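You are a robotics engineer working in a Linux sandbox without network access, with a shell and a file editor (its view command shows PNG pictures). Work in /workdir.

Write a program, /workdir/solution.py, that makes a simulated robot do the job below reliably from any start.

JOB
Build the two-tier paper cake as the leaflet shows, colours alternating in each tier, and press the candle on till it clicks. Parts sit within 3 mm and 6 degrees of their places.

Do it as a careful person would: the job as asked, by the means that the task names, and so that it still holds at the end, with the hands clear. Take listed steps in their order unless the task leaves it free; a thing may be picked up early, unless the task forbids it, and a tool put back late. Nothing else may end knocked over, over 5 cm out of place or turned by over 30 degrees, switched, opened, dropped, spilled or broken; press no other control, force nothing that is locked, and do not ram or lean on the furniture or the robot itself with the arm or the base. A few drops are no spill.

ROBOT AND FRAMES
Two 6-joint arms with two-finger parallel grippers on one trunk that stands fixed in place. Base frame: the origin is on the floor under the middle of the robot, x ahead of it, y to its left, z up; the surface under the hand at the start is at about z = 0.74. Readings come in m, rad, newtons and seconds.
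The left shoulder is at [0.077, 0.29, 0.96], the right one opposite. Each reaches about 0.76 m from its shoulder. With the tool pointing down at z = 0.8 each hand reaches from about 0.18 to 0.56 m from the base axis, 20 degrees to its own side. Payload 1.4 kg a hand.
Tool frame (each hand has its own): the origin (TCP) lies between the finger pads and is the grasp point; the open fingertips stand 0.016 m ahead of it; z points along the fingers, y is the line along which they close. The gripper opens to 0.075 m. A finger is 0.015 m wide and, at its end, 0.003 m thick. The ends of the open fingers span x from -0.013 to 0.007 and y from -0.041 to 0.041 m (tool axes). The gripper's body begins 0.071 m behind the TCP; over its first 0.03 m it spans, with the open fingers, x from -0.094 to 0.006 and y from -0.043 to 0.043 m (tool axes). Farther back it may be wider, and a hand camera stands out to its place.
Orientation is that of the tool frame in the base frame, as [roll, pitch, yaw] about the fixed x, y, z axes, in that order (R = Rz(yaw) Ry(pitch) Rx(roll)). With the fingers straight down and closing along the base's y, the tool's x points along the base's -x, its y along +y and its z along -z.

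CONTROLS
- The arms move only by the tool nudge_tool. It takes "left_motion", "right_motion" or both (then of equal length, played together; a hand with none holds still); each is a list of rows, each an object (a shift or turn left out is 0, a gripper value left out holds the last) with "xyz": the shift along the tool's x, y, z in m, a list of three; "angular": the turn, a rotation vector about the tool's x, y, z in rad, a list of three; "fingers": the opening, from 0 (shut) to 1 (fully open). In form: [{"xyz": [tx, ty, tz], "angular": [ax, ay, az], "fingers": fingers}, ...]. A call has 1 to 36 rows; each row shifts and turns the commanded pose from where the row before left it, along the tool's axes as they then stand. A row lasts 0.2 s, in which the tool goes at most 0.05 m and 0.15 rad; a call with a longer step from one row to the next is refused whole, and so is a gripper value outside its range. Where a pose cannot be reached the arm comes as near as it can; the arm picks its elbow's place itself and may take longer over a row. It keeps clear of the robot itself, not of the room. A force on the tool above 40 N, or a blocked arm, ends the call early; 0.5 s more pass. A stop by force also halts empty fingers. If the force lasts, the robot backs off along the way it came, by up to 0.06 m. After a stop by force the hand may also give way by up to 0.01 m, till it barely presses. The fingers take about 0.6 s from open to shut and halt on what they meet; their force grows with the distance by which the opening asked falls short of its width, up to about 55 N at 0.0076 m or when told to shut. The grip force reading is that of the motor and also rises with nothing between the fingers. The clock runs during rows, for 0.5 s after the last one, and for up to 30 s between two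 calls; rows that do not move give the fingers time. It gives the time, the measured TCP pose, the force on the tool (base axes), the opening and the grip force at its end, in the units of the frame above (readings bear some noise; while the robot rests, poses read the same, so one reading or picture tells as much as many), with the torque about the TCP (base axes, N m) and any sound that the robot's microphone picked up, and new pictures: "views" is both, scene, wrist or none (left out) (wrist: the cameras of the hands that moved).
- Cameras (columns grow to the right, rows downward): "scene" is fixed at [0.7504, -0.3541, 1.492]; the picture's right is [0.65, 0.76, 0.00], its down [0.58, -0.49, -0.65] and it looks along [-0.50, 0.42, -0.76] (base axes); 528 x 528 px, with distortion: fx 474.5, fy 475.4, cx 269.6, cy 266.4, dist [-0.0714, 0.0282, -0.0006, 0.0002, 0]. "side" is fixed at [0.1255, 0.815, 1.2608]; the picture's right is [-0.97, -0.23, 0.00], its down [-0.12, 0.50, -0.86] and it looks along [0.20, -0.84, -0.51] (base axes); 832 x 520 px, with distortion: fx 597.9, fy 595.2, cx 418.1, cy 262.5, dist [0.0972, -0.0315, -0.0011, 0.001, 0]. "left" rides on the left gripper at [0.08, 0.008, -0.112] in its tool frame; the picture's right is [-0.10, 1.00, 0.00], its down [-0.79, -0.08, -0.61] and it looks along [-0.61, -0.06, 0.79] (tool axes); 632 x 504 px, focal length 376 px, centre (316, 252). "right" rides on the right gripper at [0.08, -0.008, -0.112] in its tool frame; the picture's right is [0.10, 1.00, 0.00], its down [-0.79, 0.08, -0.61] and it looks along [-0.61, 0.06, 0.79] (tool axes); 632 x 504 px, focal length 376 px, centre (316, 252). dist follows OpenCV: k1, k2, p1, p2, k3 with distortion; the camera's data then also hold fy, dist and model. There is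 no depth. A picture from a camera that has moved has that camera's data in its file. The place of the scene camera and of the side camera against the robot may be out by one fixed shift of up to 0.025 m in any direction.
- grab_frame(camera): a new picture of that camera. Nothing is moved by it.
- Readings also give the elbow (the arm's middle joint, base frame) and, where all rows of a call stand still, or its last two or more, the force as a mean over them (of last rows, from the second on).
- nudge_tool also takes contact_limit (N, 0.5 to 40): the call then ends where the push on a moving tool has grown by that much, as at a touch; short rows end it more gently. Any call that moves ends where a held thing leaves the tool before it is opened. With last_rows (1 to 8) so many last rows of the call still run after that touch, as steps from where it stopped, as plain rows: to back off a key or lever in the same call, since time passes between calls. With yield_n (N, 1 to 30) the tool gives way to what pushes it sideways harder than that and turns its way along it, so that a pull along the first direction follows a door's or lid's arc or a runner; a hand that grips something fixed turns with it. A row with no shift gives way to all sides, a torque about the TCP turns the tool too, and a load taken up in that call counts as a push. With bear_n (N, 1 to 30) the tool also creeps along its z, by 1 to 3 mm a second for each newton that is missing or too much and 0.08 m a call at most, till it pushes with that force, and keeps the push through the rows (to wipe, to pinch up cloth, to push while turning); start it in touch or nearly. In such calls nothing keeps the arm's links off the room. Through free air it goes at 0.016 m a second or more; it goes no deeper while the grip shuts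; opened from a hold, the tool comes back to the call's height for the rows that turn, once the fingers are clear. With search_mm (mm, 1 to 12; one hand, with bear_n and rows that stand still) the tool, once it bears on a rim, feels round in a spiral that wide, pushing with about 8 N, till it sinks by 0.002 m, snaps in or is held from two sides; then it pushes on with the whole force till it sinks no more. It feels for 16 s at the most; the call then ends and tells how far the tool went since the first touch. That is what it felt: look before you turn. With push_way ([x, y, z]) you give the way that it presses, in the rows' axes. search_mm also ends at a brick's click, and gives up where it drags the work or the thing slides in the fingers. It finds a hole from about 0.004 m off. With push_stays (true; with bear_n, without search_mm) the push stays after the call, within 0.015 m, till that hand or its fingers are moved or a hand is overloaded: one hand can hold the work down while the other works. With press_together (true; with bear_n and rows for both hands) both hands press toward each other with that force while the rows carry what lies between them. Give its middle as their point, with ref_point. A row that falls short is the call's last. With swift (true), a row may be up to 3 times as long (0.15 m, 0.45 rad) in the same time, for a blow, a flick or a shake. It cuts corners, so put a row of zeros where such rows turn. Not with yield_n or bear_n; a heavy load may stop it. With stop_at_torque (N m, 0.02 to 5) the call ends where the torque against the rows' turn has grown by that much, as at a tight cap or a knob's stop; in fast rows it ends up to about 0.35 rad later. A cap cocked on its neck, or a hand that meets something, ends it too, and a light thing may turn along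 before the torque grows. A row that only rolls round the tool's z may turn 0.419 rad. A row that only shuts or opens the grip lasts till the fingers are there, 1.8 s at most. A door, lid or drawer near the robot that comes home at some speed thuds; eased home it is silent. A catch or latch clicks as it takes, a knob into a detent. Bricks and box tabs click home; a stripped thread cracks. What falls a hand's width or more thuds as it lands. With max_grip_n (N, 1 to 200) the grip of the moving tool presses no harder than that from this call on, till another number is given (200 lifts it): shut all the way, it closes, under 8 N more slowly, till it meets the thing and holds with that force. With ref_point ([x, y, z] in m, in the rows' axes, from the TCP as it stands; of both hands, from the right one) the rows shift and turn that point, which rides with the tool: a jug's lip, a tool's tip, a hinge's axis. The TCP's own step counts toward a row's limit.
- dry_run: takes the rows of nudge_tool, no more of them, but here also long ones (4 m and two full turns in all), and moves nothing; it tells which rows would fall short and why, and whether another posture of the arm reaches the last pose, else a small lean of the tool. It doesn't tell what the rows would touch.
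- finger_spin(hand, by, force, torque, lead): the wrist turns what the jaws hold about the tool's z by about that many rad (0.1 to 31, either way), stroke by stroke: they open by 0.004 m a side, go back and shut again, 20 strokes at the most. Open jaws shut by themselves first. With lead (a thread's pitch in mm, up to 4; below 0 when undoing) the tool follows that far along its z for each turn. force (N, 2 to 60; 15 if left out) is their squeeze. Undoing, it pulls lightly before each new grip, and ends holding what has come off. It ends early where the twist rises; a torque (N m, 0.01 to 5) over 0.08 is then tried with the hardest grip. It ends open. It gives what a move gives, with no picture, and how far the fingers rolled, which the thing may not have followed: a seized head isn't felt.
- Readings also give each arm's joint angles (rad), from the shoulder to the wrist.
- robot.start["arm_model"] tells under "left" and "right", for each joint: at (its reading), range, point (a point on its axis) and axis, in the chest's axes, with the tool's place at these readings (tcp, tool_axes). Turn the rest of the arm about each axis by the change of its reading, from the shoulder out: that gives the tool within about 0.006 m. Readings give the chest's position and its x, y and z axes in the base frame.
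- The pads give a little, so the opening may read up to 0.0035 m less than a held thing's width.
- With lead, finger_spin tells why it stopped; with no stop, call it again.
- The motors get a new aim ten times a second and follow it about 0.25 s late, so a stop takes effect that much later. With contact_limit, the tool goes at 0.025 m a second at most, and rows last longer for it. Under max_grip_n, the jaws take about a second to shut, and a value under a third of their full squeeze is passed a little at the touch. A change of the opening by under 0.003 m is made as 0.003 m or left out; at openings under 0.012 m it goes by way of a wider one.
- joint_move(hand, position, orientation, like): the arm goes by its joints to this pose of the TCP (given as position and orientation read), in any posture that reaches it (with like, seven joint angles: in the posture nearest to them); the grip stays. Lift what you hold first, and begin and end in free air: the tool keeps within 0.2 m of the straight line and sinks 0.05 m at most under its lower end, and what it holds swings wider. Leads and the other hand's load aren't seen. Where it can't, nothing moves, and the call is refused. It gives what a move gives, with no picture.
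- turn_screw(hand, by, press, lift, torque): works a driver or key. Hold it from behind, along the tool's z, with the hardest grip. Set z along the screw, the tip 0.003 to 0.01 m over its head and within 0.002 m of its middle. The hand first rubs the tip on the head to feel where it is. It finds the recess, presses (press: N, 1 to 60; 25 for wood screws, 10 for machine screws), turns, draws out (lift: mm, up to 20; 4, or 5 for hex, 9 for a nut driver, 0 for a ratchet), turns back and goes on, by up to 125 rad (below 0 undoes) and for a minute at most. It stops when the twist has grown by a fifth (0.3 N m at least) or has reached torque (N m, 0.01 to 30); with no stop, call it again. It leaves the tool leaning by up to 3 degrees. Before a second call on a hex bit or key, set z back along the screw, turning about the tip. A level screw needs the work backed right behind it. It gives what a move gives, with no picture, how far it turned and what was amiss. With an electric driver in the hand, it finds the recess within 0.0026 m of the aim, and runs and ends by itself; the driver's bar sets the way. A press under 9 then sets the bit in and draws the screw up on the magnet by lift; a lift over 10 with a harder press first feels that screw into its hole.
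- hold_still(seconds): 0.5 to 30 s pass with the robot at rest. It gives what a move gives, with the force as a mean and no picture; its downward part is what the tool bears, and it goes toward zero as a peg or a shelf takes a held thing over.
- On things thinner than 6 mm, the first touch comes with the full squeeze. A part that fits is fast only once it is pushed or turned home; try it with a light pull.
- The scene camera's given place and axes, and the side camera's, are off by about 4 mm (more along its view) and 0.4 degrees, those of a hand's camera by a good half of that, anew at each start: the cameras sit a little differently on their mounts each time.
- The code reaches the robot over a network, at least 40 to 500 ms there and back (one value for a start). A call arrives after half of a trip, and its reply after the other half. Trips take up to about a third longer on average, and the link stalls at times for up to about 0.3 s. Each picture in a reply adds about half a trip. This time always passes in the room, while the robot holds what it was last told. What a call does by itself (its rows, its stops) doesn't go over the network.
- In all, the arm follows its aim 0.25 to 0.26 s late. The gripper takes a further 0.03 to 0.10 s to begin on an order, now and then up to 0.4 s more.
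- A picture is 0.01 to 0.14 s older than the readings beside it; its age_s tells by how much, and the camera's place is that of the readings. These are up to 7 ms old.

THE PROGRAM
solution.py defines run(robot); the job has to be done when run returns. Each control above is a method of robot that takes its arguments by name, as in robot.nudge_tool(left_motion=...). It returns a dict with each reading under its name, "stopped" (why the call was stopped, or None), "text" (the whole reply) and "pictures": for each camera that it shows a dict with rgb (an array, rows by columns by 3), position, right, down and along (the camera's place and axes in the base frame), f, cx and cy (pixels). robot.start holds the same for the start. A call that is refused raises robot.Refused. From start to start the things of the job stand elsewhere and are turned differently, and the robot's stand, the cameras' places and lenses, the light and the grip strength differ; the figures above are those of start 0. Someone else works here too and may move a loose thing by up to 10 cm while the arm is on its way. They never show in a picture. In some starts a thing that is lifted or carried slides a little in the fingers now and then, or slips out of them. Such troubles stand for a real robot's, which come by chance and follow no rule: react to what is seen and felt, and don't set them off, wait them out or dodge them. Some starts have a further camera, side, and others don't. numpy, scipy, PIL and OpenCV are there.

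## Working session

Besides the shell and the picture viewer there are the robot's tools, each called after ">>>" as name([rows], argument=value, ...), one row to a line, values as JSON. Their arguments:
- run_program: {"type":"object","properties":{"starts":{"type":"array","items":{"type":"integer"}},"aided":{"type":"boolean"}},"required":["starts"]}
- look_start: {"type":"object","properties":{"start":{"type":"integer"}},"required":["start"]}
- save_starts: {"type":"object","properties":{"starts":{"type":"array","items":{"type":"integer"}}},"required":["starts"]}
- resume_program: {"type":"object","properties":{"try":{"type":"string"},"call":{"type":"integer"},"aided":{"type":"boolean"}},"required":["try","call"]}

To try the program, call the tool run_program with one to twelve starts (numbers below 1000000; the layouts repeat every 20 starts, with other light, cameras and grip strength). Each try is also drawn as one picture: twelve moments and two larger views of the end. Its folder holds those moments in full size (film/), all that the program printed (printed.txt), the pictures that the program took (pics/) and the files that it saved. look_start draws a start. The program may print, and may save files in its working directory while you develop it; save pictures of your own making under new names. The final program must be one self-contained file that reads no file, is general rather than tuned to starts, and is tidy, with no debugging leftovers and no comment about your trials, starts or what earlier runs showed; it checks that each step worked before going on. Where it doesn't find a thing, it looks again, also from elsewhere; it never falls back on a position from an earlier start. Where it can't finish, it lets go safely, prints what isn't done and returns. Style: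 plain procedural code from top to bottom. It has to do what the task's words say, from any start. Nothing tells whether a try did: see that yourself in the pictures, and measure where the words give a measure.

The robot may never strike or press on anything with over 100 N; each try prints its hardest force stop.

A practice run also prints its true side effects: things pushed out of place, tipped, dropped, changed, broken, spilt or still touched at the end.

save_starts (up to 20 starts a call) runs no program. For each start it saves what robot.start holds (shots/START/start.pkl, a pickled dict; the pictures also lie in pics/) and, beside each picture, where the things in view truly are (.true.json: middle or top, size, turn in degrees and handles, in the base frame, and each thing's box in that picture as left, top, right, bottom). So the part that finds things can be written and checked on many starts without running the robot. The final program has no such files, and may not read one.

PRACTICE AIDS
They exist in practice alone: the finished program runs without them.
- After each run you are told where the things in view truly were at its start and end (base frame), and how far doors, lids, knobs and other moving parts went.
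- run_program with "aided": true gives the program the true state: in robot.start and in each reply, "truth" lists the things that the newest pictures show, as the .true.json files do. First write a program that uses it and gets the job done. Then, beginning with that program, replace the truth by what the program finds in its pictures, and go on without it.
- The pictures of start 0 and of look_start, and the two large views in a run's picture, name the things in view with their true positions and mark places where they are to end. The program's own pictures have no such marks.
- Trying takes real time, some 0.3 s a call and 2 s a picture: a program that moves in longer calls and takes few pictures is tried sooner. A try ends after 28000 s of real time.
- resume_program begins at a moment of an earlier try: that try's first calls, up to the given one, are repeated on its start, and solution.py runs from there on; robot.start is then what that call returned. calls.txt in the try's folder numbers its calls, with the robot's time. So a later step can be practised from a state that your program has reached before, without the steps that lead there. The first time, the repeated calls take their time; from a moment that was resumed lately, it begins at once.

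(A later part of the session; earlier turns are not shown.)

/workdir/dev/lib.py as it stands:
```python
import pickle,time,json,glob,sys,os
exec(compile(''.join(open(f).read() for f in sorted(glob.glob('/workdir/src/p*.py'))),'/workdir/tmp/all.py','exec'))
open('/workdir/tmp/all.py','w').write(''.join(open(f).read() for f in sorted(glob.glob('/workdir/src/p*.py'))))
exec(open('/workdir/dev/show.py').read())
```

```bash
cd /workdir && cat src/p7*.py
```

```text
# ---------------------------------------------------------------- the cake

SEATS = {"pink": (0, 90, 180, 270), "brown": (45, 135, 225, 315), "board": (0,),
         "yellow": (30, 150, 270), "white": (90, 210, 330), "candle": (0,)}
DOWEL_TOP = 117.5


def only(kind):
    return state["parts"][KIT.index(kind)]


def seated(kinds=SEATS):
    return [part for part in state["parts"] if part["kind"] in kinds and part["seat"] is not None]


def cake():
    return [only("drum")] + seated()


def base_of(kind):
    return only("drum" if kind in LARGE + ("board",) else "board")


def phase_of(tier, seat=None):
    """How a tier is turned, going by the wedges beside a seat or else by all of its wedges."""
    mates = [part for part in seated(tier) if part["seat"] != seat]
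    beside = [part for part in mates if seat is not None and abs(wrapped((part["seat"] - seat) * DEGREE)) < 1.1]
    if not mates:
        return state["phase"] if tier == LARGE else phase_of(LARGE)
    spans = [carried(part["pose"], 1.2 * MODELS[part["kind"]]["middle"]) - base_of(tier[0])["pose"][:3, 3]
             for part in beside or mates]
    angles = [np.arctan2(span[1], span[0]) - part["seat"] * DEGREE for span, part in zip(spans, beside or mates)]
    return np.angle(np.exp(1j * np.array(angles)).sum())


def seat_pose(kind, seat, whole_tier=False):
    """Where a part belongs."""
    base = base_of(kind)
    model = MODELS[base["kind"]]
    if MODELS[kind]["round"]:
        height = carried(base["pose"], model["hub"] * UP)[2]
        return frame(np.r_[carried(only("drum")["pose"], DOWEL_TOP * UP)[:2], height])
    tier, outward = (LARGE, 0.9) if kind in LARGE else (SMALL, -0.2)
    angle = phase_of(tier, None if whole_tier else seat) + seat * DEGREE
    return frame(carried(base["pose"], model["floor"] * UP), angle * UP) @ frame((outward, 0, 0))


def offset_of(part, goal):
    """How far a part's middle lies from where goal has it, in the axes of goal, and how far it is turned."""
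    model, pose = MODELS[part["kind"]], inv(goal) @ pose_of(part)
    turn = tilt(pose) if model["round"] else norm(rotation_vector(pose))
    return carried(pose, model["middle"]) - model["middle"], turn


def shake_cake(shift):
    """Allow that a touch has shifted the drum with all that is on it, and turned the board."""
    loosen_level(cake(), shift, shift / 100)
    if seated(SMALL):
        loosen_level(seated(("board",) + SMALL), 0.1 * shift, shift / 25)


def floor_height(kind):
    """How high a part of this kind stands when it is on the cake."""
    drum, board = MODELS["drum"], MODELS["board"]
    above_board = board["floor"] if kind in SMALL else board["hub"] if kind == "candle" else 0
    return TRAY_HEIGHT + (drum["floor"] if kind in LARGE else drum["hub"] + above_board)


def attach(hand, part, pose):
    """Note that the fingers have closed on a part that had this pose in the tool frame."""
    model = MODELS[part["kind"]]
    part.update(hand=hand, seat=None, looks=None)
    put(part, shifted(pose, (0, -carried(pose, model["grip"] + 6 * UP)[1], 0)))
    loosen([part], pads_of(part), (0.5, 0.25, 0.5, 0.008, 0.008, 0.02))


def detach(part, height):
    """Note that a part has been let go, to stand level at this height."""
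    pose, middle = pose_of(part), MODELS[part["kind"]]["middle"]
    part.update(hand=None, fell=False)
    put(part, frame(np.r_[carried(pose, middle)[:2], height + middle[2]], heading(pose) * UP) @ frame(-middle))
    loosen_level([part], 1.0, 0.03, *((3, 0.08) if "stub" in MODELS[part["kind"]] else ()))
    if part["kind"] in ("board", "candle") and part["seat"] is not None:
        tie_to_dowel(part)


def tie_to_dowel(part):
    """A part that is threaded on the dowel shares the drum's axis."""
    drum = only("drum")
    put(part, frame(np.r_[drum["pose"][:2, 3], floor_height(part["kind"])]))
    link = np.eye(SIZE)
    link[part["columns"], drum["columns"]] = adjoint(inv(centre_of(part)) @ centre_of(drum))
    state["spread"] = link @ state["spread"] @ link.T
    loosen_level([part], 0.25, 0)


# ---------------------------------------------------------------- finding

MIDDLE = [(410, 80), (540, 80), (260, 80)]
SURVEY = [(330, 270), (470, 270), (330, -150), (470, -150), (220, -120), (220, 300), (600, -120), (600, 270),
          (280, 450), (450, 450), (280, -310), (450, -310)]


def look_at(place, distance=350.0, hand=None, twist=0.0):
    """Look down on a place of the table, with the nearer hand if none is named."""
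    hand = hand or ("left" if place[1] > -20 else "right")
    arm, target, stands = state[hand], np.r_[place[:2], TRAY_HEIGHT], []
    out = target - arm["points"][0]
    for lean in np.arange(-0.5, 0.8, 0.1):
        tool = tool_pose(NONE, 0.6 * np.arctan2(out[1], out[0]) + twist, lean)
        tool = shifted(tool, target - carried(tool, arm["mount"][:3, 3] + distance * np.array([-0.34, 0, 0.94])))
        too_near = max(250 - tool[0, 3], 0)
        tool[0, 3] += too_near
        joints = joints_for(arm, tool)[0]
        if joints[2] > 0.56 and joint_room(arm, joints) > 0.06:
            stands.append((abs(lean + 0.1) + too_near / 100, tool))
    if not stands:
        return None
    use(hand)
    travel(hand, min(stands, key=lambda stand: stand[0])[1], None if held_by(hand) else FULL_GAP)
    return look(hand)


def link_arms():
    """Show the drum to each hand from two sides: it has no look-alike, so it ties their views together."""
    drum = only("drum")
    for hand in HANDS[::-1]:
        views = 0
        for place, twist in zip(MIDDLE + SURVEY, 8 * [0.4, -0.4]):
            look_at(place if drum["doubt"] else middle_of(drum), 330, hand, twist)
            views += (drum["match"] or 0) > GOOD_MATCH
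            if views == 2:
                break
        else:
            return False
    state["linked"] = True
    return True


def search(parts):
    """Look from one place after another until all of these parts are found, or one that has fallen."""
    def found():
        return not any(part["doubt"] for part in parts) or any(part["fell"] and not part["doubt"] for part in parts)

    last_seen = [middle_of(part) for part in parts if part["doubt"] and part["pose"] is not None]
    for distance, twist in ((350, 0), (270, 0.5), (300, -0.5)):
        for place in last_seen + MIDDLE[:1] + SURVEY + MIDDLE:
            if found():
                return
            look_at(place, distance, twist=twist)


# ---------------------------------------------------------------- handling

def let_go(hand, height):
    """Open the fingers, rise, and see where the part stands."""
    part = held_by(hand)
    detach(part, height)
    set_fingers(hand, MODELS[part["kind"]]["width"] + 14)
    glide(hand, shifted(tool_now(hand), (65 if part["kind"] == "candle" else 45) * UP), 10)
    look(hand)


def pick_up(way):
    """Take a part by its grip and lift it. False if it is not where it was, or is not gripped well."""
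    hand, part = way["hand"], way["part"]
    model = MODELS[part["kind"]]
    grasp, just_above = grasp_of(model, way["spin"], way["lean"]), model["bulk"][:, 2].max() - model["grip"][2] + 6
    travel(hand, hover_of(part["pose"] @ grasp, max(50, just_above + 15)), model["width"] + OPEN_BY)
    loosen_level([part], 1.5, 0.03, *((5, 0.08) if askew(part) else ()))
    for step, height in enumerate((just_above, 0, None)):
        look(hand)
        shift, turn = offset_of(part, way["source"])
        if part["doubt"] or (step == 0 and part["match"] is None) or norm(shift) > 12 or turn > 0.25:
            return False
        if height is not None:
            glide(hand, shifted(part["pose"] @ grasp, height * UP), 6)
    settle(hand, part["pose"] @ grasp, NONE, 1.2, 1.3)
    pose = inv(tool_now(hand)) @ part["pose"]
    if norm((pose @ grasp)[:3, 3]) > 4.5:
        return False
    set_fingers(hand, 0, max_grip_n=10)
    if abs(gap_now(hand) - model["width"]) > 3.5:
        loosen_level([part], 4, 0.1)
        return False
    attach(hand, part, pose)
    look_holding(hand)
    glide(hand, shifted(tool_now(hand), 20 * UP), 6)
    return True


def back_off(way):
    """After a carry that came to nothing: let go, rise, and count it against that grasp."""
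    hand, part = way["hand"], way["part"]
    if part["hand"]:
        detach(part, TRAY_HEIGHT)
        part.update(doubt=True, fell=True)
    set_fingers(hand, MODELS[part["kind"]]["width"] + OPEN_BY)
    glide(hand, shifted(tool_now(hand), 50 * UP), 10)
    look(hand)
    part["failed"][hand] += 0.5 * (1 + np.cos(SPINS - way["spin"]))


def tool_for(part, pose):
    """The tool's pose that gives the held part this pose, and the point of the tool at the part's foot."""
    return pose @ inv(part["pose"]), carried(part["pose"], MODELS[part["kind"]]["middle"] * (1, 1, 0))


def bring(hand, pose, step=8.0, free=True):
    glide(hand, tool_for(held_by(hand), pose)[0], step, free=free)


def hold_at(hand, pose, level, upward):
    return settle(hand, *tool_for(held_by(hand), pose), level, upward)


def set_down(hand, rest):
    """Stand the held part at a free place."""
    travel(hand, tool_for(held_by(hand), shifted(rest, 60 * UP))[0])
    look_holding(hand)
    bring(hand, shifted(rest, 10 * UP))
    look(hand)
    bring(hand, shifted(rest, -UP), 3, False)
    let_go(hand, rest[2, 3])


def approach(hand, goal):
    """Carry the held part to a place over the cake. False if the cake is not where it was."""
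    travel(hand, tool_for(held_by(hand), goal)[0])
    before = middle_of(only("drum"))
    shake_cake(1.0)
    look_holding(hand)
    return not only("drum")["doubt"] and norm(middle_of(only("drum")) - before) < 15


def outer_rise(part, goal):
    """How far the outer end of a wedge is above where goal has it."""
    return carried(inv(goal) @ pose_of(part), MODELS[part["kind"]]["middle"] * (2, 1, 0))[2]


def seat_wedge(way):
    """Lower a wedge beside its seat, slide it in toward the hub over the rim, and set it down."""
    hand, part, kind = way["hand"], way["part"], way["part"]["kind"]
    model, base = MODELS[kind], MODELS[base_of(kind)["kind"]]
    over_rim = base["rim"] - base["floor"] + 3.5

    def goal(outward, upward):
        return seat_pose(kind, way["seat"]) @ frame((outward, 0, upward))

    if not approach(hand, goal(model["aside"], model["rise"])):
        return False
    bring(hand, goal(model["aside"], model["height"] + 6))
    look_holding(hand)
    hold_at(hand, goal(model["aside"], model["height"] + 6), 1.5, 3)
    bring(hand, goal(model["aside"] - 2, over_rim + 8), 6)
    for inward, slack in ((0.8, 2.2), (1.6, 2.2), (2.4, 3), (3.5, 3)):
        bring(hand, goal(-inward, over_rim), 2.5, False)
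        shake_cake(0.5)
        look(hand)
        hold_at(hand, goal(-inward, over_rim), 0.8, 2)
        bring(hand, goal(-inward, -1.5), 3, False)
        shake_cake(0.5)
        for mate in seated(LARGE if kind in LARGE else SMALL):
            loosen_level([mate], 0.6, 0.01)
        look(hand)
        if outer_rise(part, goal(0, 0)) < slack:
            if norm(offset_of(part, goal(0, 0))[0][:2]) > 0.9:
                hold_at(hand, goal(0, 0), 0.5, 2)
            part["seat"] = way["seat"]
            let_go(hand, floor_height(kind))
            return True
    bring(hand, goal(model["aside"], model["rise"]), 5, False)
    return False


def thread(way):
    """Bring the hole of the held part over the dowel and lower it until the dowel is in."""
    hand, part = way["hand"], way["part"]

    def goal(height, aside=NONE):
        tip = carried(only("drum")["pose"], DOWEL_TOP * UP)
        return frame(tip + height * UP + aside, heading(way["goal"]) * UP)

    if not approach(hand, goal(MODELS[part["kind"]]["hover"])):
        return None
    for aside in np.vstack([NONE, NONE, 1.5 * spokes(4), 2.8 * spokes(7)]):
        bring(hand, goal(3, aside), 4)
        for _ in range(3):
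            look_holding(hand)
            if norm((inv(goal(3, aside)) @ pose_of(part))[:2, 3]) < 0.5:
                break
            hold_at(hand, goal(3, aside), 0.4, 1.5)
        bring(hand, goal(-9, aside), 2, False)
        shake_cake(0.3)
        look_holding(hand)
        if offset_of(part, goal(0))[0][2] < -2.5:
            return goal
    bring(hand, goal(20), 4)
    return None


def seat_board(way):
    """Thread the board on the dowel and let it down onto the lower tier."""
    hand, part = way["hand"], way["part"]
    goal = thread(way)
    if goal is None:
        return False
    for depth, slack in ((1, 3), (6, 3), (14, 5)):
        bring(hand, goal(MODELS["drum"]["hub"] - DOWEL_TOP - depth), 4, False)
        shake_cake(1.0)
        look_holding(hand)
        if pose_of(part)[2, 3] < floor_height("board") + slack:
            part["seat"] = 0
            let_go(hand, floor_height("board"))
            return True
    bring(hand, goal(20), 4, False)
    return False


def seat_candle(way):
    """Set the candle on the dowel and press harder step by step until it clicks."""
    hand, part = way["hand"], way["part"]
    goal = thread(way)
    if goal is None:
        return False
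    set_fingers(hand, 0, max_grip_n=200)
    tool, foot = tool_for(part, goal(floor_height("candle") - TRAY_HEIGHT - DOWEL_TOP))
    for force in range(4, 40, 4):
        if state["clicked"] or not press(hand, tool, foot, [force - 2] + 4 * [force]):
            break
    press(hand, tool, foot, np.linspace(force, 0, 6))
    look_holding(hand)
    if not state["clicked"] and pose_of(part)[2, 3] > floor_height("candle") + 1.5:
        bring(hand, goal(20), 4, False)
        return False
    part["seat"] = 0
    let_go(hand, floor_height("candle"))
    return True


def carry(way):
    """Do one planned carry; a part that finds no seat goes back to where it came from."""
    hand, part = way["hand"], way["part"]
    use(hand)
    try:
        if not pick_up(way):
            back_off(way)
        elif way["seat"] is None:
            set_down(hand, way["goal"])
        elif not {"board": seat_board, "candle": seat_candle}.get(part["kind"], seat_wedge)(way):
            set_down(hand, way["source"])
    except state["robot"].Refused:
        anchor(hand)
        if part["hand"]:
            set_down(hand, way["source"])
        raise
    except RuntimeError as slip:
        print(slip)
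        back_off(way)


def misfit(part):
    """How badly a part sits on the cake; 1 is the limit."""
    shift, turn = offset_of(part, seat_pose(part["kind"], part["seat"], True))
    return max(norm(shift) / 2.8, turn / (5.5 * DEGREE)) + part["doubt"]


def on_cake(part):
    return norm((middle_of(part) - middle_of(only("drum")))[:2]) < MODELS["drum"]["size"]


def inspect(tier):
    """Look over a tier, from two sides if need be, and give up the seat of a wedge that does not sit right."""
    for twist in (0.4, -0.4):
        for part in seated(tier):
            loosen_level([part], 0.7, 0.015)
        look_at(middle_of(only("drum")), 290, twist=twist)
        worst = max(seated(tier), key=misfit)
        if misfit(worst) < 1:
            return
    if worst["seatings"] < 2:
        worst.update(seat=None, seatings=worst["seatings"] + 1, fell=worst["doubt"])


def next_kind():
    return next((kind for kind in SEATS if len(seated([kind])) < len(SEATS[kind])), None)


def build():
    """Seat the parts in the leaflet's order. Give the reason if that can't go on."""
    if not link_arms():
        return "the drum was not found"
    search(state["parts"])
    state["phase"] = np.angle(sum(np.exp(4j * heading(part["pose"])) for part in known_parts()
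                                  if part["kind"] in LARGE)) / 4
    setbacks = 0
    for _ in range(50):
        kind = next_kind()
        if kind is None:
            return None
        parts = [part for part in state["parts"] if part["kind"] == kind and part["seat"] is None]
        seats = [seat for seat in SEATS[kind] if seat not in [part["seat"] for part in seated([kind])]]
        search([only("drum")])
        search(parts)
        parts = [part for part in parts if not part["doubt"]]
        if not parts or only("drum")["doubt"]:
            return f"the {'drum' if parts else kind + ' part'} was not found"
        way = plan([part for part in parts if part["fell"] or on_cake(part)] or parts, seats)
        if way is None:
            setbacks += 1
            if setbacks > 3:
                return f"no hand can carry the {kind} part"
            for part in parts:
                part.update(doubt=True, failed=dict.fromkeys(HANDS, 0.0))
            continue
        carry(way)
        tier = SMALL if seated(["board"]) else LARGE
        if next_kind() in ("board", "candle", None) or any(misfit(part) > 1 for part in seated(tier)):
            inspect(tier)
    return "too many carries failed"


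def run(robot):
    state.update(robot=robot, working=None, linked=False, clicked=False)
    start_filter(robot.start)
    for hand in HANDS:
        study(hand, robot.start["pictures"][hand])
    try:
        for hand in HANDS:
            anchor(hand)
            park(hand)
        trouble = build()
        use(None)
    except robot.Refused as refusal:
        trouble = f"a move was refused: {refusal}"
    missing = [part["kind"] for part in state["parts"][1:] if part["seat"] is None]
    crooked = [part["kind"] for part in seated() if misfit(part) > 1 and not part["doubt"]]
    if trouble:
        print(f"Not done, as {trouble}. Not on the cake: {', '.join(missing)}.")
    elif crooked:
        print(f"The cake is built, but these parts may not sit right: {', '.join(crooked)}.")
    else:
        print("The cake is built and the candle is on.")
```

```bash
cd /workdir && cat dev/ed.py dev/mk.sh && cat dev/wrap.py && cat dev/ev.py
```

```text
def sub(f,a,b,n=1):
    import glob
    f=glob.glob('/workdir/src/p%d*.py'%f)[0] if isinstance(f,int) else f
    s=open(f).read();assert s.count(a)>=1,(f,a);open(f,'w').write(s.replace(a,b) if n==0 else s.replace(a,b,n))
def fun(f,name,new):
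    "replace a whole top-level function"
    import glob,re
    f=glob.glob('/workdir/src/p%d*.py'%f)[0];s=open(f).read();i=s.index('def %s('%name);m=re.search(r'\n\n\n(?=\S)',s[i:]);j=i+m.start() if m else len(s.rstrip())
    open(f,'w').write(s[:i]+new.strip('\n')+s[j:] if new else s[:i]+s[j+3:])
#!/bin/bash
# mk.sh [extra file]: development build of solution.py
cd /workdir; cat src/p*.py $1 dev/wrap.py > solution.py; python3 -m py_compile solution.py


# ---- development wrapper
import pickle,time,json,glob,sys,os,traceback
exec(open('/workdir/dev/show.py').read())
np.set_printoptions(precision=2,suppress=True,linewidth=200)
LOG=[];TRACE=open('trace.txt','w')
def P(*a,loud=False):
    t='%4d %6.1f '%(state['robot'].n,state['reply'].get('time_s',0))+' '.join(map(str,a));print(t,file=TRACE,flush=True)
    if loud: print(t[:160])
class Spy:
    def __init__(s,robot): s.r=robot;s.start=robot.start;s.Refused=robot.Refused;s.n=0;s.states={};LOG.append(('start',{},s.pack(robot.start)))
    def pack(s,r): return {**r,'pictures':{k:{**p,'rgb':cv2.imencode('.png',p['rgb'])[1]} for k,p in (r.get('pictures') or {}).items()}}
    def __getattr__(s,name):
        def call(**kw):
            r=getattr(s.r,name)(**kw);s.n+=1;LOG.append((name,kw,s.pack(r)))
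            extra=[l for l in r['text'].split('\n') if l and not l.startswith(('left_','right_','time_s','chest','left joints','right joints'))]
            if name=='dry_run':
                if 'short' in r['text']: P('dry',r['text'][-150:].replace('\n',' '))
            elif (extra and name!='grab_frame') or r.get('stopped'): P('!!',name,r.get('stopped'),extra)
            return r
        return call
def plain(): return pickle.dumps({k:v for k,v in state.items() if k!='robot'})
_study=study
def study(hand,picture):
    n=state['robot'].n;state['robot'].states[n]=plain()
    v=_study(hand,picture)
    cv2.imwrite('v%04d.jpg'%n,draw(v,picture['rgb']),[1,85]);held=held_by(hand)
    P('look',hand,matches(),'' if not held else 'held %s %s'%(held['pose'][:3,3].round(1),np.degrees(rotation_vector(held['pose'])).round(1)))
    return v
def miss_of(hand,goal,point=NONE):
    t=tool_now(hand);return np.r_[carried(t,point)-carried(goal,point),np.degrees(rotation_vector(t@inv(goal)))].round(1)
def idx(part): return [q is part for q in state['parts']].index(True)
_glide=glide
def glide(hand,goal,*a,**k):
    ok=_glide(hand,goal,*a,**k);P('glide z%.0f'%goal[2,3],miss_of(hand,goal),'F',state['reply'][hand+'_wrist_force'],'gap %.1f'%gap_now(hand));return ok
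_travel=travel
def travel(hand,goal,*a,**k):
    ok=_travel(hand,goal,*a,**k);P('travel',hand,goal[:3,3].round(0),miss_of(hand,goal),'q',joints_now(hand));return ok
_settle=settle
def settle(hand,goal,point=NONE,*a,**k):
    n=state['robot'].n;ok=_settle(hand,goal,point,*a,**k);P('settle',ok,state['robot'].n-n,miss_of(hand,goal,point));return ok
_plan=plan
def plan(*a):
    state['robot'].states['plan%d'%state['robot'].n]=plain()
    t=time.process_time();w=_plan(*a)
    P('PLAN',None if not w else '%s %s#%d seat %s lean %.0f spin %.0f cost %.2f'%(w['hand'],w['part']['kind'],idx(w['part']),w['seat'],w['lean']/DEGREE,w['spin']/DEGREE,w['cost']),'cpu %.1f'%(time.process_time()-t));return w
_pick_up=pick_up
def pick_up(way):
    ok=_pick_up(way);P('PICK',ok,'gap %.1f'%gap_now(way['hand']),state['reply'][way['hand']+'_grasp_force']);return ok
def seated_line():
    o=[(idx(p),*offset_of(p,seat_pose(p['kind'],p['seat'],True))) for p in seated()]
    P('SEATED',' '.join('%d:%.1f/%.1f'%(i,norm(s),t/DEGREE) for i,s,t in o),'misfits',[idx(p) for p in seated() if misfit(p)>1])
_carry=carry
def carry(way):
    _carry(way);seated_line()
_inspect=inspect
def inspect(tier):
    P('INSPECT');n=len(seated());_inspect(tier);seated_line()
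    if len(seated())<n: P('UNSEATED')
_run=run
def run(robot):
    spy=Spy(robot);t=time.process_time()
    try: _run(spy)
    except Exception: P(traceback.format_exc());print(traceback.format_exc()[-300:])
    print('calls',spy.n,'cpu %.0f'%(time.process_time()-t));spy.states['end']=plain()
    pickle.dump(LOG,open('log.pkl','wb'));pickle.dump(spy.states,open('states.pkl','wb'))
_outer_rise=outer_rise
def outer_rise(part,goal):
    r=_outer_rise(part,goal);P('RISE %s %.1f'%(part['kind'],r),offset_of(part,goal)[0].round(1));return r
# ev.py runs... : summary of aided runs
import pickle,sys,re,numpy as np,glob
def wrap(a,p=360): return (a+p/2)%p-p/2
def judge(T):
    D=[t for t in T if 'drum' in t['name']];out='';ph=[]
    if not D: return 'no drum'
    for nm,n,r,z in (('large',8,49.5,784),('small',6,31.7,824)):
        W=[t for t in T if t['name'].startswith(nm) and 'wedge' in t['name']];c=np.array(D[0]['centre'][:2])*1e3
        on=[t for t in W if np.hypot(*(np.array(t['centre'][:2])*1e3-c))<70]
        if not on: out+=' %s none'%nm;continue
        p=np.array([t['centre'] for t in on])*1e3-[*c,z];a=np.degrees(np.arctan2(p[:,1],p[:,0]));second=np.array([('brown' in t['name'] or 'white' in t['name']) for t in on])
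        b=a-second*360/n;f=np.degrees(np.angle(np.exp(1j*np.radians(b)*n/2).sum()))/(n/2);s=a-wrap(b-f,720/n);ph.append(f)
        e=np.linalg.norm(p-np.c_[r*np.cos(np.radians(s)),r*np.sin(np.radians(s)),0*s],axis=1);y=wrap(np.array([t['yaw'] for t in on])-s)
        out+=' %s %d/%d max %.1fmm %.1fdeg tilt %d'%(nm,len(on),n,e.max(),abs(y).max(),max(t['tilt'] for t in on))
    if len(ph)==2: out+=' phase %.1f'%wrap(ph[1]-ph[0],30)
    return out
if __name__=='__main__':
  for d in sum((sorted(glob.glob('/workdir/runs/%s*'%a)) for a in sys.argv[1:]),[]):
    tr=open(d+'/trace.txt').read();L=pickle.load(open(d+'/log.pkl','rb'));T=[r['truth'] for n,_,r in L if n=='grab_frame' and r.get('truth')]
    print(d.split('/')[-1],judge(T[-1]) if T else '','| plans',tr.count('PLAN'),'relay',tr.count('seat None'),'insp',tr.count('INSPECT'),'unseat',tr.count('UNSEATED'),'leant',tr.count('leant'),'nopick',re.findall(r'(\d+) +\S+ PICK False',tr),'slip',re.findall(r'(\d+) +\S+ !!.*left the tool',tr),'stop',re.findall(r'(\d+) +\S+ !! \S+ stopped.*(?:blocked|force)',tr),'reach',re.findall(r'(\d+) +\S+ !!.*out of reach',tr),'heard',re.findall(r'(\d+) +\S+ !!.*heard: ([^\']*)',tr),re.findall(r'misfits.*',tr)[-1:],open(d+'/printed.txt').read().split('\n')[-3:-1])
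```

```bash
cd /workdir && grep -n "SLAB" src/*.py | cut -c1-170; grep -v " dry " runs/023_start139/trace.txt | grep -E "PLAN|SEATED|RISE|INSPECT|!!" | cut -c1-190 | tail -32
```

```text
src/p4_vision.py:139:    view["far"] = [(np.eye(4), np.array([(1, 0, 0, SLAB[0]), (0, 0, 1, SLAB[1]), (0, 0, -1, -830)]))]
src/p5_motion.py:6:SLAB = np.array([145.0, 880.0])
src/p5_motion.py:149:    return min(np.maximum(aside, points[:, None, 2] - cylinders[:, 2]).min(), (points[:, ::2] - SLAB).max(1).min())
src/p6_plan.py:39:            from_slab = (norm(np.maximum(balls - SLAB, 0), axis=1) - HAND_BALLS[:, 3]).min()
src/p6_plan.py:40:            blind = carried(tool, arm["mount"][:3, 3])[0] < SLAB[0] + 10
 287  586.4 SEATED 1:0.6/0.2 2:1.4/0.2 3:0.4/0.1 4:0.7/0.2 5:0.2/0.1 6:0.6/0.8 7:1.0/0.1 8:1.1/0.2 misfits []
 287  586.4 PLAN right board#9 seat 0 lean 33 spin 0 cost 2.49 cpu 0.4
 339  683.1 SEATED 1:0.8/0.2 2:1.4/0.2 3:0.4/0.1 4:0.7/0.2 5:0.3/0.2 6:0.6/0.7 7:1.1/0.1 8:1.0/0.2 9:0.2/0.0 misfits []
 339  683.1 PLAN left yellow#10 seat 30 lean 26 spin 330 cost 1.47 cpu 1.9
 363  737.1 RISE yellow -1.0 [-0.7 -0.  -0.9]
 366  742.4 SEATED 1:0.7/0.2 2:1.3/0.2 3:0.6/0.3 4:0.8/0.2 5:0.4/0.2 6:0.4/0.8 7:1.0/0.2 8:1.0/0.4 9:0.1/0.0 10:1.2/0.1 misfits []
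 366  742.4 PLAN left yellow#11 seat 270 lean 33 spin 0 cost 2.30 cpu 1.2
 392  794.6 RISE yellow 1.0 [-0.3  3.5  0.9]
 397  803.2 SEATED 1:0.6/0.2 2:1.3/0.1 3:0.7/0.4 4:0.8/0.3 5:0.4/0.2 6:0.4/0.8 7:0.9/0.3 8:1.1/0.6 9:0.3/0.1 10:1.1/0.2 11:1.0/1.2 misfits []
 397  803.2 PLAN right yellow#12 seat 150 lean 33 spin 270 cost 2.69 cpu 0.5
 423  861.8 RISE yellow -0.2 [-0.5 -0.3 -0.2]
 426  867.3 SEATED 1:0.6/0.2 2:1.3/0.1 3:0.6/0.5 4:0.7/0.3 5:0.3/0.2 6:0.4/0.8 7:1.0/0.3 8:1.1/0.6 9:0.5/0.1 10:1.1/1.1 11:1.0/0.1 12:1.0/0.0 misfits [11]
 426  867.3 INSPECT
 433  886.4 SEATED 1:0.6/0.2 2:1.3/0.1 3:0.7/0.5 4:0.7/0.3 5:0.3/0.3 6:0.4/0.8 7:1.0/0.3 8:1.0/0.6 9:0.6/0.0 10:1.0/1.1 11:1.0/0.8 12:0.9/0.3 misfits []
 433  886.4 PLAN right white#14 seat 210 lean -18 spin 315 cost 2.69 cpu 1.8
 441  907.4 SEATED 1:0.6/0.2 2:1.3/0.1 3:0.7/0.5 4:0.7/0.3 5:0.3/0.3 6:0.4/0.8 7:1.0/0.3 8:1.0/0.6 9:0.6/0.0 10:1.0/1.1 11:1.0/0.8 12:0.9/0.3 misfits []
 443  912.6 PLAN right white#15 seat 210 lean -18 spin 315 cost 3.00 cpu 1.6
 471  973.6 RISE white -0.6 [-1.   0.1 -0.6]
 481  990.1 SEATED 1:0.6/0.2 2:1.3/0.1 3:0.6/0.4 4:0.7/0.3 5:0.3/0.3 6:0.4/0.7 7:1.1/0.3 8:1.0/0.7 9:0.8/0.0 10:1.2/1.0 11:1.1/0.1 12:0.7/0.4 15:0.7/0.4 misfits []
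 481  990.1 PLAN left white#13 seat 90 lean 33 spin 330 cost 3.35 cpu 0.9
 517 1065.5 RISE white -0.8 [ 0.5  0.4 -1.1]
 520 1071.3 SEATED 1:0.6/0.2 2:1.3/0.1 3:0.6/0.5 4:0.7/0.3 5:0.3/0.3 6:0.4/0.7 7:1.1/0.3 8:1.0/0.7 9:0.6/0.0 10:1.3/1.2 11:1.7/0.2 12:0.7/0.2 13:0.5/0.0 15:0.4/0.5 misfits []
 520 1071.3 PLAN right white#14 seat 330 lean 39 spin 90 cost 3.63 cpu 10.2
 547 1140.1 RISE white 0.1 [-0.   0.1  0.1]
 550 1145.6 SEATED 1:0.6/0.2 2:1.4/0.1 3:0.7/0.6 4:0.7/0.3 5:0.3/0.3 6:0.4/0.7 7:1.1/0.3 8:1.0/0.5 9:0.3/0.0 10:0.6/0.2 11:0.8/0.6 12:1.0/0.4 13:1.1/0.7 14:0.8/1.6 15:0.3/0.5 misfits [8]
 550 1145.6 INSPECT
 555 1160.1 SEATED 1:0.6/0.2 2:1.3/0.1 3:0.7/0.5 4:0.7/0.3 5:0.4/0.3 6:0.4/0.7 7:1.1/0.3 8:0.9/0.5 9:0.2/0.0 10:0.9/0.7 11:1.1/0.2 12:1.1/0.5 13:1.2/0.7 14:1.1/1.3 15:0.8/0.4 misfits [8]
 555 1160.1 PLAN right candle#16 seat 0 lean 33 spin 15 cost 2.73 cpu 0.5
 586 1222.7 !! nudge_tool None ['heard: snap']
 591 1232.8 SEATED 1:0.7/0.2 2:1.4/0.1 3:0.6/0.6 4:0.6/0.3 5:0.4/0.3 6:0.4/0.7 7:1.1/0.2 8:0.9/0.5 9:0.3/0.0 10:0.6/1.0 11:1.2/0.7 12:1.0/0.2 13:1.1/1.8 14:1.0/1.6 15:0.5/0.8 16:0.4/0.0 misf
 591 1232.8 INSPECT
 596 1247.0 SEATED 1:0.7/0.2 2:1.4/0.1 3:0.6/0.6 4:0.6/0.3 5:0.4/0.3 6:0.4/0.7 7:1.1/0.2 8:0.9/0.5 9:0.4/0.0 10:0.8/1.0 11:1.1/0.4 12:1.0/0.3 13:1.2/1.4 14:1.0/1.2 15:0.6/0.5 16:0.4/0.0 misf
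```

```bash
cd /workdir && grep -v " dry " runs/023_start133/trace.txt | grep -E "PLAN|RISE|INSPECT|!!|PICK False|UNSE" | cut -c1-130 | tail -75
```

```text
  50  105.7 PLAN left pink#3 seat 180 lean 0 spin 90 cost 0.06 cpu 1.9
  75  157.8 RISE pink 1.8 [-0.4  0.7  1.8]
  78  162.9 PLAN left pink#2 seat 90 lean 0 spin 0 cost 0.08 cpu 1.3
  80  170.1 PICK False gap 35.0 0.0
  83  175.2 PLAN left pink#2 seat 90 lean 18 spin 255 cost 0.95 cpu 1.3
 116  236.1 RISE pink 0.4 [-0.2 -0.8  0.6]
 119  241.0 PLAN left pink#4 seat 270 lean -18 spin 300 cost 1.10 cpu 0.7
 146  300.0 RISE pink 0.3 [-0.3  0.2  0.1]
 149  304.7 PLAN left pink#1 seat 0 lean 33 spin 345 cost 1.86 cpu 0.3
 170  344.1 RISE pink 0.9 [ 0.7 -0.8  0.7]
 180  359.5 PLAN left brown#5 seat 135 lean 9 spin 180 cost 0.42 cpu 1.7
 189  374.4 !! nudge_tool stopped in row 7 (left hand): the held thing left the tool; the commanded pose is now the measured one [
 193  382.7 PLAN left brown#5 seat None lean 0 spin 75 cost 2.86 cpu 7.7
 199  402.8 PICK False gap 34.3 0.1
 202  409.6 PLAN left brown#5 seat None lean 0 spin 285 cost 2.93 cpu 7.4
 222  457.0 PLAN left brown#7 seat 135 lean 9 spin 180 cost 0.43 cpu 1.9
 242  493.7 RISE brown -1.1 [-0.4 -0.9 -1. ]
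 252  509.2 PLAN left brown#8 seat 225 lean 26 spin 165 cost 1.74 cpu 1.3
 273  549.6 RISE brown -0.8 [-1.2 -0.8 -0.8]
 283  565.1 PLAN left brown#5 seat 45 lean 26 spin 300 cost 2.13 cpu 0.8
 311  616.5 RISE brown 1.7 [ 0.8 -0.4  1.7]
 320  630.5 INSPECT
 322  634.6 PLAN left brown#6 seat 315 lean 33 spin 15 cost 2.42 cpu 0.3
 351  688.1 RISE brown -0.7 [ 0.2 -0.2 -0.7]
 354  693.0 INSPECT
 358  701.7 UNSEATED
 362  709.8 PLAN left brown#6 seat None lean 33 spin 15 cost 6.81 cpu 7.8
 368  728.9 PICK False gap 32.9 0.1
 371  734.7 PLAN left brown#6 seat None lean 33 spin 0 cost 7.47 cpu 7.5
 393  783.3 PLAN left brown#6 seat 315 lean 33 spin 15 cost 3.40 cpu 0.5
 422  833.9 RISE brown 2.5 [0.3 0.2 2.4]
 433  849.8 RISE brown 0.5 [0.2 0.6 0.2]
 436  854.7 INSPECT
 438  859.1 PLAN right board#9 seat 0 lean 45 spin 15 cost 4.39 cpu 1.2
 484  942.4 PLAN left yellow#10 seat 150 lean 18 spin 255 cost 1.26 cpu 1.8
 512 1001.0 RISE yellow 0.9 [-1.4 -1.1  1. ]
 521 1015.3 PLAN left yellow#11 seat 30 lean 26 spin 330 cost 1.24 cpu 1.0
 541 1054.7 RISE yellow -0.7 [ 0.   0.2 -0.7]
 544 1059.5 PLAN right yellow#12 seat None lean 0 spin 90 cost 3.57 cpu 10.6
 564 1110.2 PLAN left yellow#12 seat 270 lean 26 spin 30 cost 1.52 cpu 0.7
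 591 1162.3 RISE yellow 0.3 [-0.2  1.1  0.2]
 597 1171.8 PLAN left white#13 seat 330 lean 33 spin 330 cost 2.39 cpu 1.3
 623 1218.5 RISE white 1.4 [ 0.3 -0.4  1.3]
 626 1223.5 PLAN right white#14 seat None lean 0 spin 75 cost 3.27 cpu 19.9
 647 1288.3 PLAN left white#14 seat 210 lean -9 spin 15 cost 1.20 cpu 1.1
 676 1344.8 RISE white 2.9 [-0.6  0.4  2.9]
 683 1355.0 RISE white 3.3 [-1.2  0.7  3.2]
 694 1371.5 RISE white 6.3 [-3.   1.6  6.6]
 703 1384.0 RISE white 6.3 [-3.   0.5  6.3]
 712 1403.2 PLAN left white#14 seat 210 lean -9 spin 15 cost 0.90 cpu 1.1
 743 1453.7 RISE white -0.7 [-1.   1.1 -0.6]
 753 1469.2 PLAN right white#15 seat None lean 45 spin 15 cost 7.16 cpu 10.2
 777 1529.6 PLAN left white#15 seat 90 lean 18 spin 255 cost 1.38 cpu 0.8
 801 1576.8 RISE white 5.1 [-1.3 -3.1  5.2]
 808 1586.5 RISE white 4.9 [-1.6 -1.1  5. ]
 816 1597.5 RISE white 4.9 [-1.9 -2.3  5. ]
 827 1613.0 RISE white 5.2 [-2.  0.  5.]
 836 1632.7 PLAN left white#15 seat 90 lean -9 spin 0 cost 1.05 cpu 0.8
 860 1676.9 RISE white -0.7 [-0.3 -1.7 -0.7]
 864 1683.4 INSPECT
 866 1688.9 PLAN left candle#16 seat 0 lean 45 spin 345 cost 3.98 cpu 2.1
 872 1703.4 PICK False gap 30.1 0.0
 875 1708.4 INSPECT
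 877 1713.6 PLAN right candle#16 seat 0 lean 45 spin 30 cost 4.63 cpu 2.1
 905 1769.0 !! nudge_tool None ['heard: snap']
 910 1778.7 INSPECT
```

```bash
cd /workdir && cat dev/t_truth.py | head -40; cat dev/m.py | head -30; grep -v " dry " runs/023_start133/trace.txt | awk '$1>=660 && $1<=712' | cut -c1-200
```

```text
# t_truth.py run a b parts... : estimate (after each look) against the truth, relative to the drum
exec(open('/workdir/dev/lib.py').read())
r=sys.argv[1];a,b=map(int,sys.argv[2:4]);ids=list(map(int,sys.argv[4:]))
L=pickle.load(open(f'/workdir/runs/{r}/log.pkl','rb'));S=pickle.load(open(f'/workdir/runs/{r}/states.pkl','rb'))
CEN={'pink':(48.6,0,26.7),'brown':(48.6,0,26.7),'yellow':(31.8,0,22.7),'white':(31.8,0,22.7),'board':(0,0,25.3),'drum':(0,0,59),'candle':(0,0,33)}
for n in sorted(k for k in S if isinstance(k,int) and a<=k<=b):
    state.clear();state.update(pickle.loads(S[n]));rep=L[n][2];hand=L[n][1]['camera'];pic=rep['pictures'][hand]
    v=study(hand,{**pic,"rgb":cv2.imdecode(pic["rgb"],1)})
    T=rep['truth'];D=[t for t in L[0][2]['truth']+T if 'drum' in t['name']][-1];out=''
    off=np.array(D['centre'])*1e3-carried(state['parts'][0]['pose'],CEN['drum'])
    for i in ids:
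        p=state['parts'][i];P_=pose_of(p);c=carried(P_,CEN[p['kind']])+off
        C=[t for t in T if p['kind'] in t['name']]
        if not C: continue
        t=min(C,key=lambda t:norm(np.array(t['centre'])*1e3-c))
        out+=' | %d%s m%.2f err %s yaw %.0f/%.0f tilt %.1f/%d z %.0f'%(i,'H' if p['hand'] else ' ',p['match'] or 0,(c-np.array(t['centre'])*1e3).round(1),heading(P_)/DEGREE,t['yaw'],tilt(P_)/DEGREE,t['tilt'],t['centre'][2]*1e3)
    print(n,out)
import sys,cv2,numpy as np,glob
# m.py run n1 n2 ... : montage of overlays
r=sys.argv[1];ims=[]
for n in sys.argv[2:]:
    im=cv2.imread(f'/workdir/runs/{r}/v{int(n):04d}.jpg')[:800,130:1134]
    im=cv2.resize(im,None,fx=.66,fy=.66,interpolation=cv2.INTER_AREA);cv2.putText(im,n,(5,20),0,.7,(0,0,255),2);ims.append(im)
c=2 if len(ims)<5 else 3
while len(ims)%c: ims.append(ims[0]*0)
cv2.imwrite('/workdir/tmp/m.png',np.vstack([np.hstack(ims[i:i+c]) for i in range(0,len(ims),c)]))
 660 1318.4 glide z818 [-1.   1.7 -2.9  0.3  0.2  0. ] F [1.2, -1.3, -0.2] gap 18.5
 660 1318.4 PICK True gap 18.5 9.3
 661 1323.3 travel left [490.  79. 913.] [-0.1  0.4 -2.3 -0.1 -0.   0.4] q [ 0.58  0.88  0.87  1.33  1.7  -1.68]
 662 1323.3 look left 3:0.75 4:0.58 6:0.64 7:0.57 9:0.80 10:0.73 11:0.76 12:0.66 13:0.84 16:0.73 held [29.   9.6 57. ] [-22.  169.8  -2.5]
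 663 1326.1 glide z890 [-0.2 -0.6 -1.6  0.   0.2 -0.3] F [0.1, 0.7, 0.0] gap 18.5
 664 1326.1 look left 3:0.69 4:0.50 6:0.65 7:0.59 9:0.77 10:0.72 11:0.75 12:0.59 13:0.83 16:0.72 held [29.   9.6 57. ] [-22.  169.8  -2.5]
 664 1326.1 settle True 0 [-0.2 -1.1 -1.5 -0.   0.2 -0.4]
 665 1329.1 glide z870 [-0.2  1.1 -0.3 -0.1  0.1  0.1] F [-1.1, 0.0, -0.9] gap 18.5
 666 1331.2 glide z862 [ 1.  -0.4  6.6 -0.5 -0.4  0.1] F [-0.9, 0.0, 0.6] gap 18.5
 667 1331.2 look left 2:0.73 3:0.73 4:0.49 6:0.57 7:0.56 9:0.77 10:0.67 11:0.80 12:0.49 13:0.80 16:0.76 held [29.   9.6 57. ] [-22.  169.8  -2.5]
 674 1342.7 settle False 7 [ 1.4 -0.5 -1.5 -0.1 -0.1  0. ]
 675 1344.8 glide z851 [ 0.4 -0.8  4.6 -0.2 -0.2  0. ] F [0.3, -1.6, 3.5] gap 18.5
 676 1344.8 look left 2:0.74 3:0.79 4:0.48 6:0.59 7:0.60 9:0.76 10:0.70 11:0.81 12:0.67 13:0.81 16:0.73 held [29.   9.6 57. ] [-22.  169.8  -2.5]
 676 1344.8 RISE white 2.9 [-0.6  0.4  2.9]
 677 1347.4 glide z862 [ 0.3 -0.7  4.2 -0.2 -0.2  0.2] F [-2.6, 1.8, -1.1] gap 18.5
 678 1347.4 look left 2:0.75 3:0.75 4:0.47 6:0.55 7:0.61 9:0.77 10:0.68 11:0.80 12:0.67 13:0.82 16:0.76 held [29.   9.6 57. ] [-22.  169.8  -2.5]
 681 1352.9 settle True 3 [-0.2 -0.7  0.2 -0.1  0.1 -0. ]
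 682 1355.0 glide z851 [ 0.5 -0.6  4.8 -0.2 -0.  -0. ] F [1.7, -2.9, 2.4] gap 18.5
 683 1355.0 look left 2:0.74 3:0.77 4:0.50 6:0.62 7:0.62 9:0.77 10:0.68 11:0.80 12:0.68 13:0.81 16:0.74 held [29.   9.6 57. ] [-22.  169.8  -2.5]
 683 1355.0 RISE white 3.3 [-1.2  0.7  3.2]
 684 1357.7 glide z862 [-2.2  1.1  0.2  0.   0.4  0.1] F [0.1, -0.7, -0.1] gap 18.5
 685 1357.7 look left 2:0.74 3:0.76 4:0.50 6:0.60 7:0.61 9:0.77 10:0.68 11:0.80 12:0.67 13:0.81 16:0.74 held [29.   9.6 57. ] [-22.  169.8  -2.5]
 692 1368.8 settle False 7 [ 2.8 -2.7  8.4 -0.5 -0.3  0.4]
 693 1371.5 glide z851 [ 1.5 -1.9  7.5  0.  -0.5  0. ] F [1.5, -2.2, 3.4] gap 18.5
 694 1371.5 look left 2:0.72 3:0.78 4:0.50 6:0.60 7:0.61 9:0.76 10:0.70 11:0.81 12:0.62 13:0.82 16:0.75 held [29.   9.6 57. ] [-22.  169.8  -2.5]
 694 1371.5 RISE white 6.3 [-3.   1.6  6.6]
 695 1373.8 glide z862 [-0.1 -0.1  3.5 -0.2  0.1  0.2] F [1.4, -1.5, -0.3] gap 18.5
 696 1373.8 look left 2:0.73 3:0.76 4:0.51 6:0.62 7:0.60 9:0.75 10:0.70 11:0.78 12:0.62 13:0.83 16:0.74 held [29.   9.6 57. ] [-22.  169.8  -2.5]
 701 1381.8 settle True 5 [-0.6 -0.2  0.5 -0.   0.1 -0.1]
 702 1384.0 glide z851 [-0.1 -0.2  7.4 -0.   0.  -0. ] F [0.0, -2.0, 2.5] gap 18.5
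 703 1384.0 look left 2:0.73 3:0.79 4:0.49 6:0.64 7:0.62 9:0.77 10:0.70 11:0.81 12:0.67 13:0.81 16:0.75 held [29.   9.6 57. ] [-22.  169.8  -2.5]
 703 1384.0 RISE white 6.3 [-3.   0.5  6.3]
 704 1388.4 glide z913 [-1.7  1.4 -0.7  0.1  0.3  0.2] F [-3.0, 1.2, -3.0] gap 18.5
 705 1392.8 travel left [396.  -7. 857.] [ 0.3  0.9  1.5 -0.2  0.1 -0. ] q [ 0.84  0.95  0.94  1.27  1.68 -1.11]
 706 1392.8 look left 0:0.79 held [29.   9.6 57. ] [-22.  169.8  -2.5]
 707 1396.1 glide z810 [ 2.4 -0.1  1.4 -0.4 -0.1 -0. ] F [-0.8, 0.8, -0.6] gap 18.5
 708 1396.1 look left 0:0.82 held [22.6  9.4 63.3] [-20.5 163.1  -3.6]
 709 1398.8 glide z799 [ 1.1 -1.4  3.9 -0.5 -0.4  0.3] F [-3.6, 3.7, -0.2] gap 18.5
 711 1403.2 glide z850 [-1.   2.4  0.2  0.5  0.4  0. ] F [3.1, -4.3, -1.3] gap 32.5
 712 1403.2 look left 0:0.81 8:0.75 14:0.77 
 712 1403.2 SEATED 1:0.7/0.2 2:2.5/1.2 3:0.8/0.5 4:1.8/1.0 5:0.9/0.6 6:0.5/0.9 7:1.4/0.8 8:1.1/0.6 9:0.8/0.0 10:1.4/1.0 11:1.0/1.2 12:1.8/0.2 13:0.4/0.3 misfits []
 712 1403.2 PLAN left white#14 seat 210 lean -9 spin 15 cost 0.90 cpu 1.1
```

```bash
cd /workdir && export OMP_NUM_THREADS=1; python3 dev/t_truth.py 023_start133 655 708 14 | cut -c1-150; python3 dev/t_truth.py 023_start133 785 832 15 | cut -c1-150;  grep -v " dry " runs/023_start133/trace.txt | awk '$1>=785 && $1<=836' | cut -c1-170 | grep -v "look"; python3 dev/m.py 023_start133 664 676 703 801
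```

```text
656  | 14  m0.72 err [ 1.8 -1.9 -0.5] yaw -128/-129 tilt 0.0/0 z 768
659  | 14H m0.00 err [ 1.5 -2.1  0.5] yaw -128/-128 tilt 0.1/1 z 768
662  | 14H m0.00 err [ 0.5 -0.5  0.2] yaw -146/-146 tilt 0.3/0 z 880
664  | 14H m0.00 err [-0.1 -0.5 -0.6] yaw -147/-148 tilt 0.2/0 z 860
667  | 14H m0.00 err [-0.5 -0.7 -0.3] yaw -146/-147 tilt 0.6/1 z 840
676  | 14H m0.00 err [-0.3 -0.2  3.2] yaw -147/-148 tilt 0.2/0 z 823
678  | 14H m0.00 err [-0.2 -0.9  3.1] yaw -146/-147 tilt 0.4/0 z 834
683  | 14H m0.00 err [ 0.4 -1.1  3.4] yaw -147/-147 tilt 0.2/0 z 823
685  | 14H m0.00 err [ 0.1 -0.9  3.4] yaw -146/-147 tilt 0.4/1 z 829
694  | 14H m0.00 err [1.4 1.2 3.8] yaw -147/-147 tilt 0.5/7 z 826
696  | 14H m0.00 err [1.4 1.3 3. ] yaw -146/-146 tilt 0.2/8 z 833
703  | 14H m0.00 err [1.9 1.4 3.5] yaw -147/-147 tilt 0.1/7 z 826
706  | 14H m0.00 err [ 3.1 -0.   3.8] yaw -128/-128 tilt 0.1/8 z 825
708  | 14H m0.00 err [ 1.3 -1.7  0.1] yaw -128/-128 tilt 0.4/1 z 779
786  | 15  m0.62 err [ 2.1 -2.2 -0.4] yaw 47/46 tilt 0.1/0 z 768
790  | 15H m0.00 err [ 2.6 -2.2 -0.5] yaw 47/46 tilt 0.1/0 z 768
793  | 15H m0.00 err [ 0.9  0.1 -0.4] yaw 91/90 tilt 0.1/0 z 882
795  | 15H m0.00 err [ 0.3 -0.6 -0.8] yaw 92/90 tilt 0.3/0 z 859
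799  | 15H m0.00 err [ 0.3 -0.5  4.9] yaw 92/90 tilt 0.2/1 z 829
801  | 15H m0.00 err [ 1.  -0.2  5.4] yaw 92/90 tilt 0.7/0 z 823
803  | 15H m0.00 err [ 0.5 -0.   5.2] yaw 92/90 tilt 0.1/1 z 828
808  | 15H m0.00 err [ 1.1 -0.6  5.3] yaw 92/90 tilt 0.4/1 z 823
810  | 15H m0.00 err [0.9 0.2 5.3] yaw 91/90 tilt 0.2/0 z 828
816  | 15H m0.00 err [ 1.1 -0.   5.3] yaw 91/90 tilt 0.4/1 z 823
818  | 15H m0.00 err [0.8 0.5 5. ] yaw 93/92 tilt 0.4/1 z 824
827  | 15H m0.00 err [0.9 0.4 5.3] yaw 93/92 tilt 0.3/1 z 823
830  | 15H m0.00 err [ 2.2 -2.4  6.1] yaw 47/46 tilt 0.2/1 z 822
832  | 15H m0.00 err [ 2.7 -1.8 -0.4] yaw 47/45 tilt 0.3/0 z 780
 785 1550.5 glide z796 [ 1.4 -0.5  0.  -0.1 -0.2  0. ] F [0.3, 1.1, -0.7] gap 34.7
 788 1554.0 settle True 2 [0.5 0.7 0.4 0.1 0.1 0.1]
 791 1559.7 glide z817 [-1.7  1.3 -2.3  0.2  0.3 -0. ] F [-0.6, 1.4, -1.0] gap 18.5
 791 1559.7 PICK True gap 18.5 10.6
 792 1564.8 travel left [525. 150. 913.] [-0.9 -0.9 -1.3  0.2  0.  -0.4] q [0.29 0.82 0.93 1.03 1.56 0.06]
 794 1567.5 glide z890 [-1.2 -1.5 -2.6  0.1  0.4  0.1] F [2.5, -0.5, -0.8] gap 18.5
 796 1569.8 settle True 1 [-1.1  0.3 -2.8  0.3  0.2  0.2]
 797 1571.7 glide z870 [ 0.4  0.2  1.5  0.1 -0.   0. ] F [2.5, 0.2, 0.9] gap 18.5
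 798 1574.0 glide z862 [ 0.2 -0.6  0.9 -0.1 -0.2 -0.1] F [1.2, -1.1, 0.1] gap 18.5
 799 1574.0 settle True 0 [ 0.7  0.3  1.2 -0.  -0.2  0. ]
 800 1576.8 glide z851 [ 3.   0.5  6.  -0.1 -0.7  0.2] F [0.8, -1.1, 3.7] gap 18.5
 801 1576.8 RISE white 5.1 [-1.3 -3.1  5.2]
 802 1579.2 glide z862 [ 0.4  0.4  1.  -0.1 -0.1 -0. ] F [-2.5, 0.7, -0.4] gap 18.5
 806 1584.4 settle True 3 [ 0.7 -0.1  0.6 -0.3 -0.1 -0.1]
 807 1586.5 glide z851 [ 0.8 -0.1  6.1 -0.3 -0.3 -0. ] F [-2.2, 0.2, 3.8] gap 18.5
 808 1586.5 RISE white 4.9 [-1.6 -1.1  5. ]
 809 1588.7 glide z862 [ 1.1  1.   1.  -0.1 -0.3  0.1] F [0.4, 0.1, 1.0] gap 18.5
 814 1595.4 settle True 4 [-0.7  0.4  0.8 -0.4  0.1 -0.3]
 815 1597.5 glide z851 [ 1.1  0.9  6.1 -0.1 -0.3  0. ] F [-3.0, 0.1, 1.9] gap 18.5
 816 1597.5 RISE white 4.9 [-1.9 -2.3  5. ]
 817 1599.8 glide z862 [-0.6  0.5 -3.1  0.3  0.  -0.1] F [-1.8, 0.6, -1.6] gap 18.5
 825 1610.8 settle False 7 [ 0.   1.7  1.1  0.1  0.2 -0.1]
 826 1613.0 glide z851 [-0.3  1.2  5.9  0.2  0.2 -0.1] F [0.7, -0.6, 2.5] gap 18.5
 827 1613.0 RISE white 5.2 [-2.  0.  5.]
 828 1617.3 glide z913 [-1.6 -0.2 -4.1  0.3  0.3 -0.3] F [-0.6, 0.6, -0.4] gap 18.5
 829 1622.2 travel left [402.   8. 857.] [ 0.8  1.   0.5 -0.  -0.2  0.5] q [ 0.66  0.64  1.45  0.7   1.43 -0.32]
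 831 1625.5 glide z813 [ 1.1 -0.5  2.1  0.  -0.2 -0.2] F [-0.5, 0.3, -0.4] gap 18.5
 833 1628.3 glide z802 [ 1.6 -0.9  2.1 -0.  -0.5 -0.2] F [-0.7, 0.1, -0.7] gap 18.5
 835 1632.7 glide z849 [-0.   0.2 -0.3  0.  -0.   0. ] F [1.7, 0.2, -0.2] gap 32.5
 836 1632.7 SEATED 1:0.8/0.2 2:2.5/1.2 3:0.8/0.5 4:1.8/1.1 5:0.7/0.8 6:0.4/0.8 7:1.4/0.9 8:1.0/0.8 9:0.4/0.1 10:0.6/1.4 11:0.9/1.8 12:1.5/0.8 13:0.5/1.3 14:1.0/1.0 misfit
 836 1632.7 PLAN left white#15 seat 90 lean -9 spin 0 cost 1.05 cpu 0.8
```

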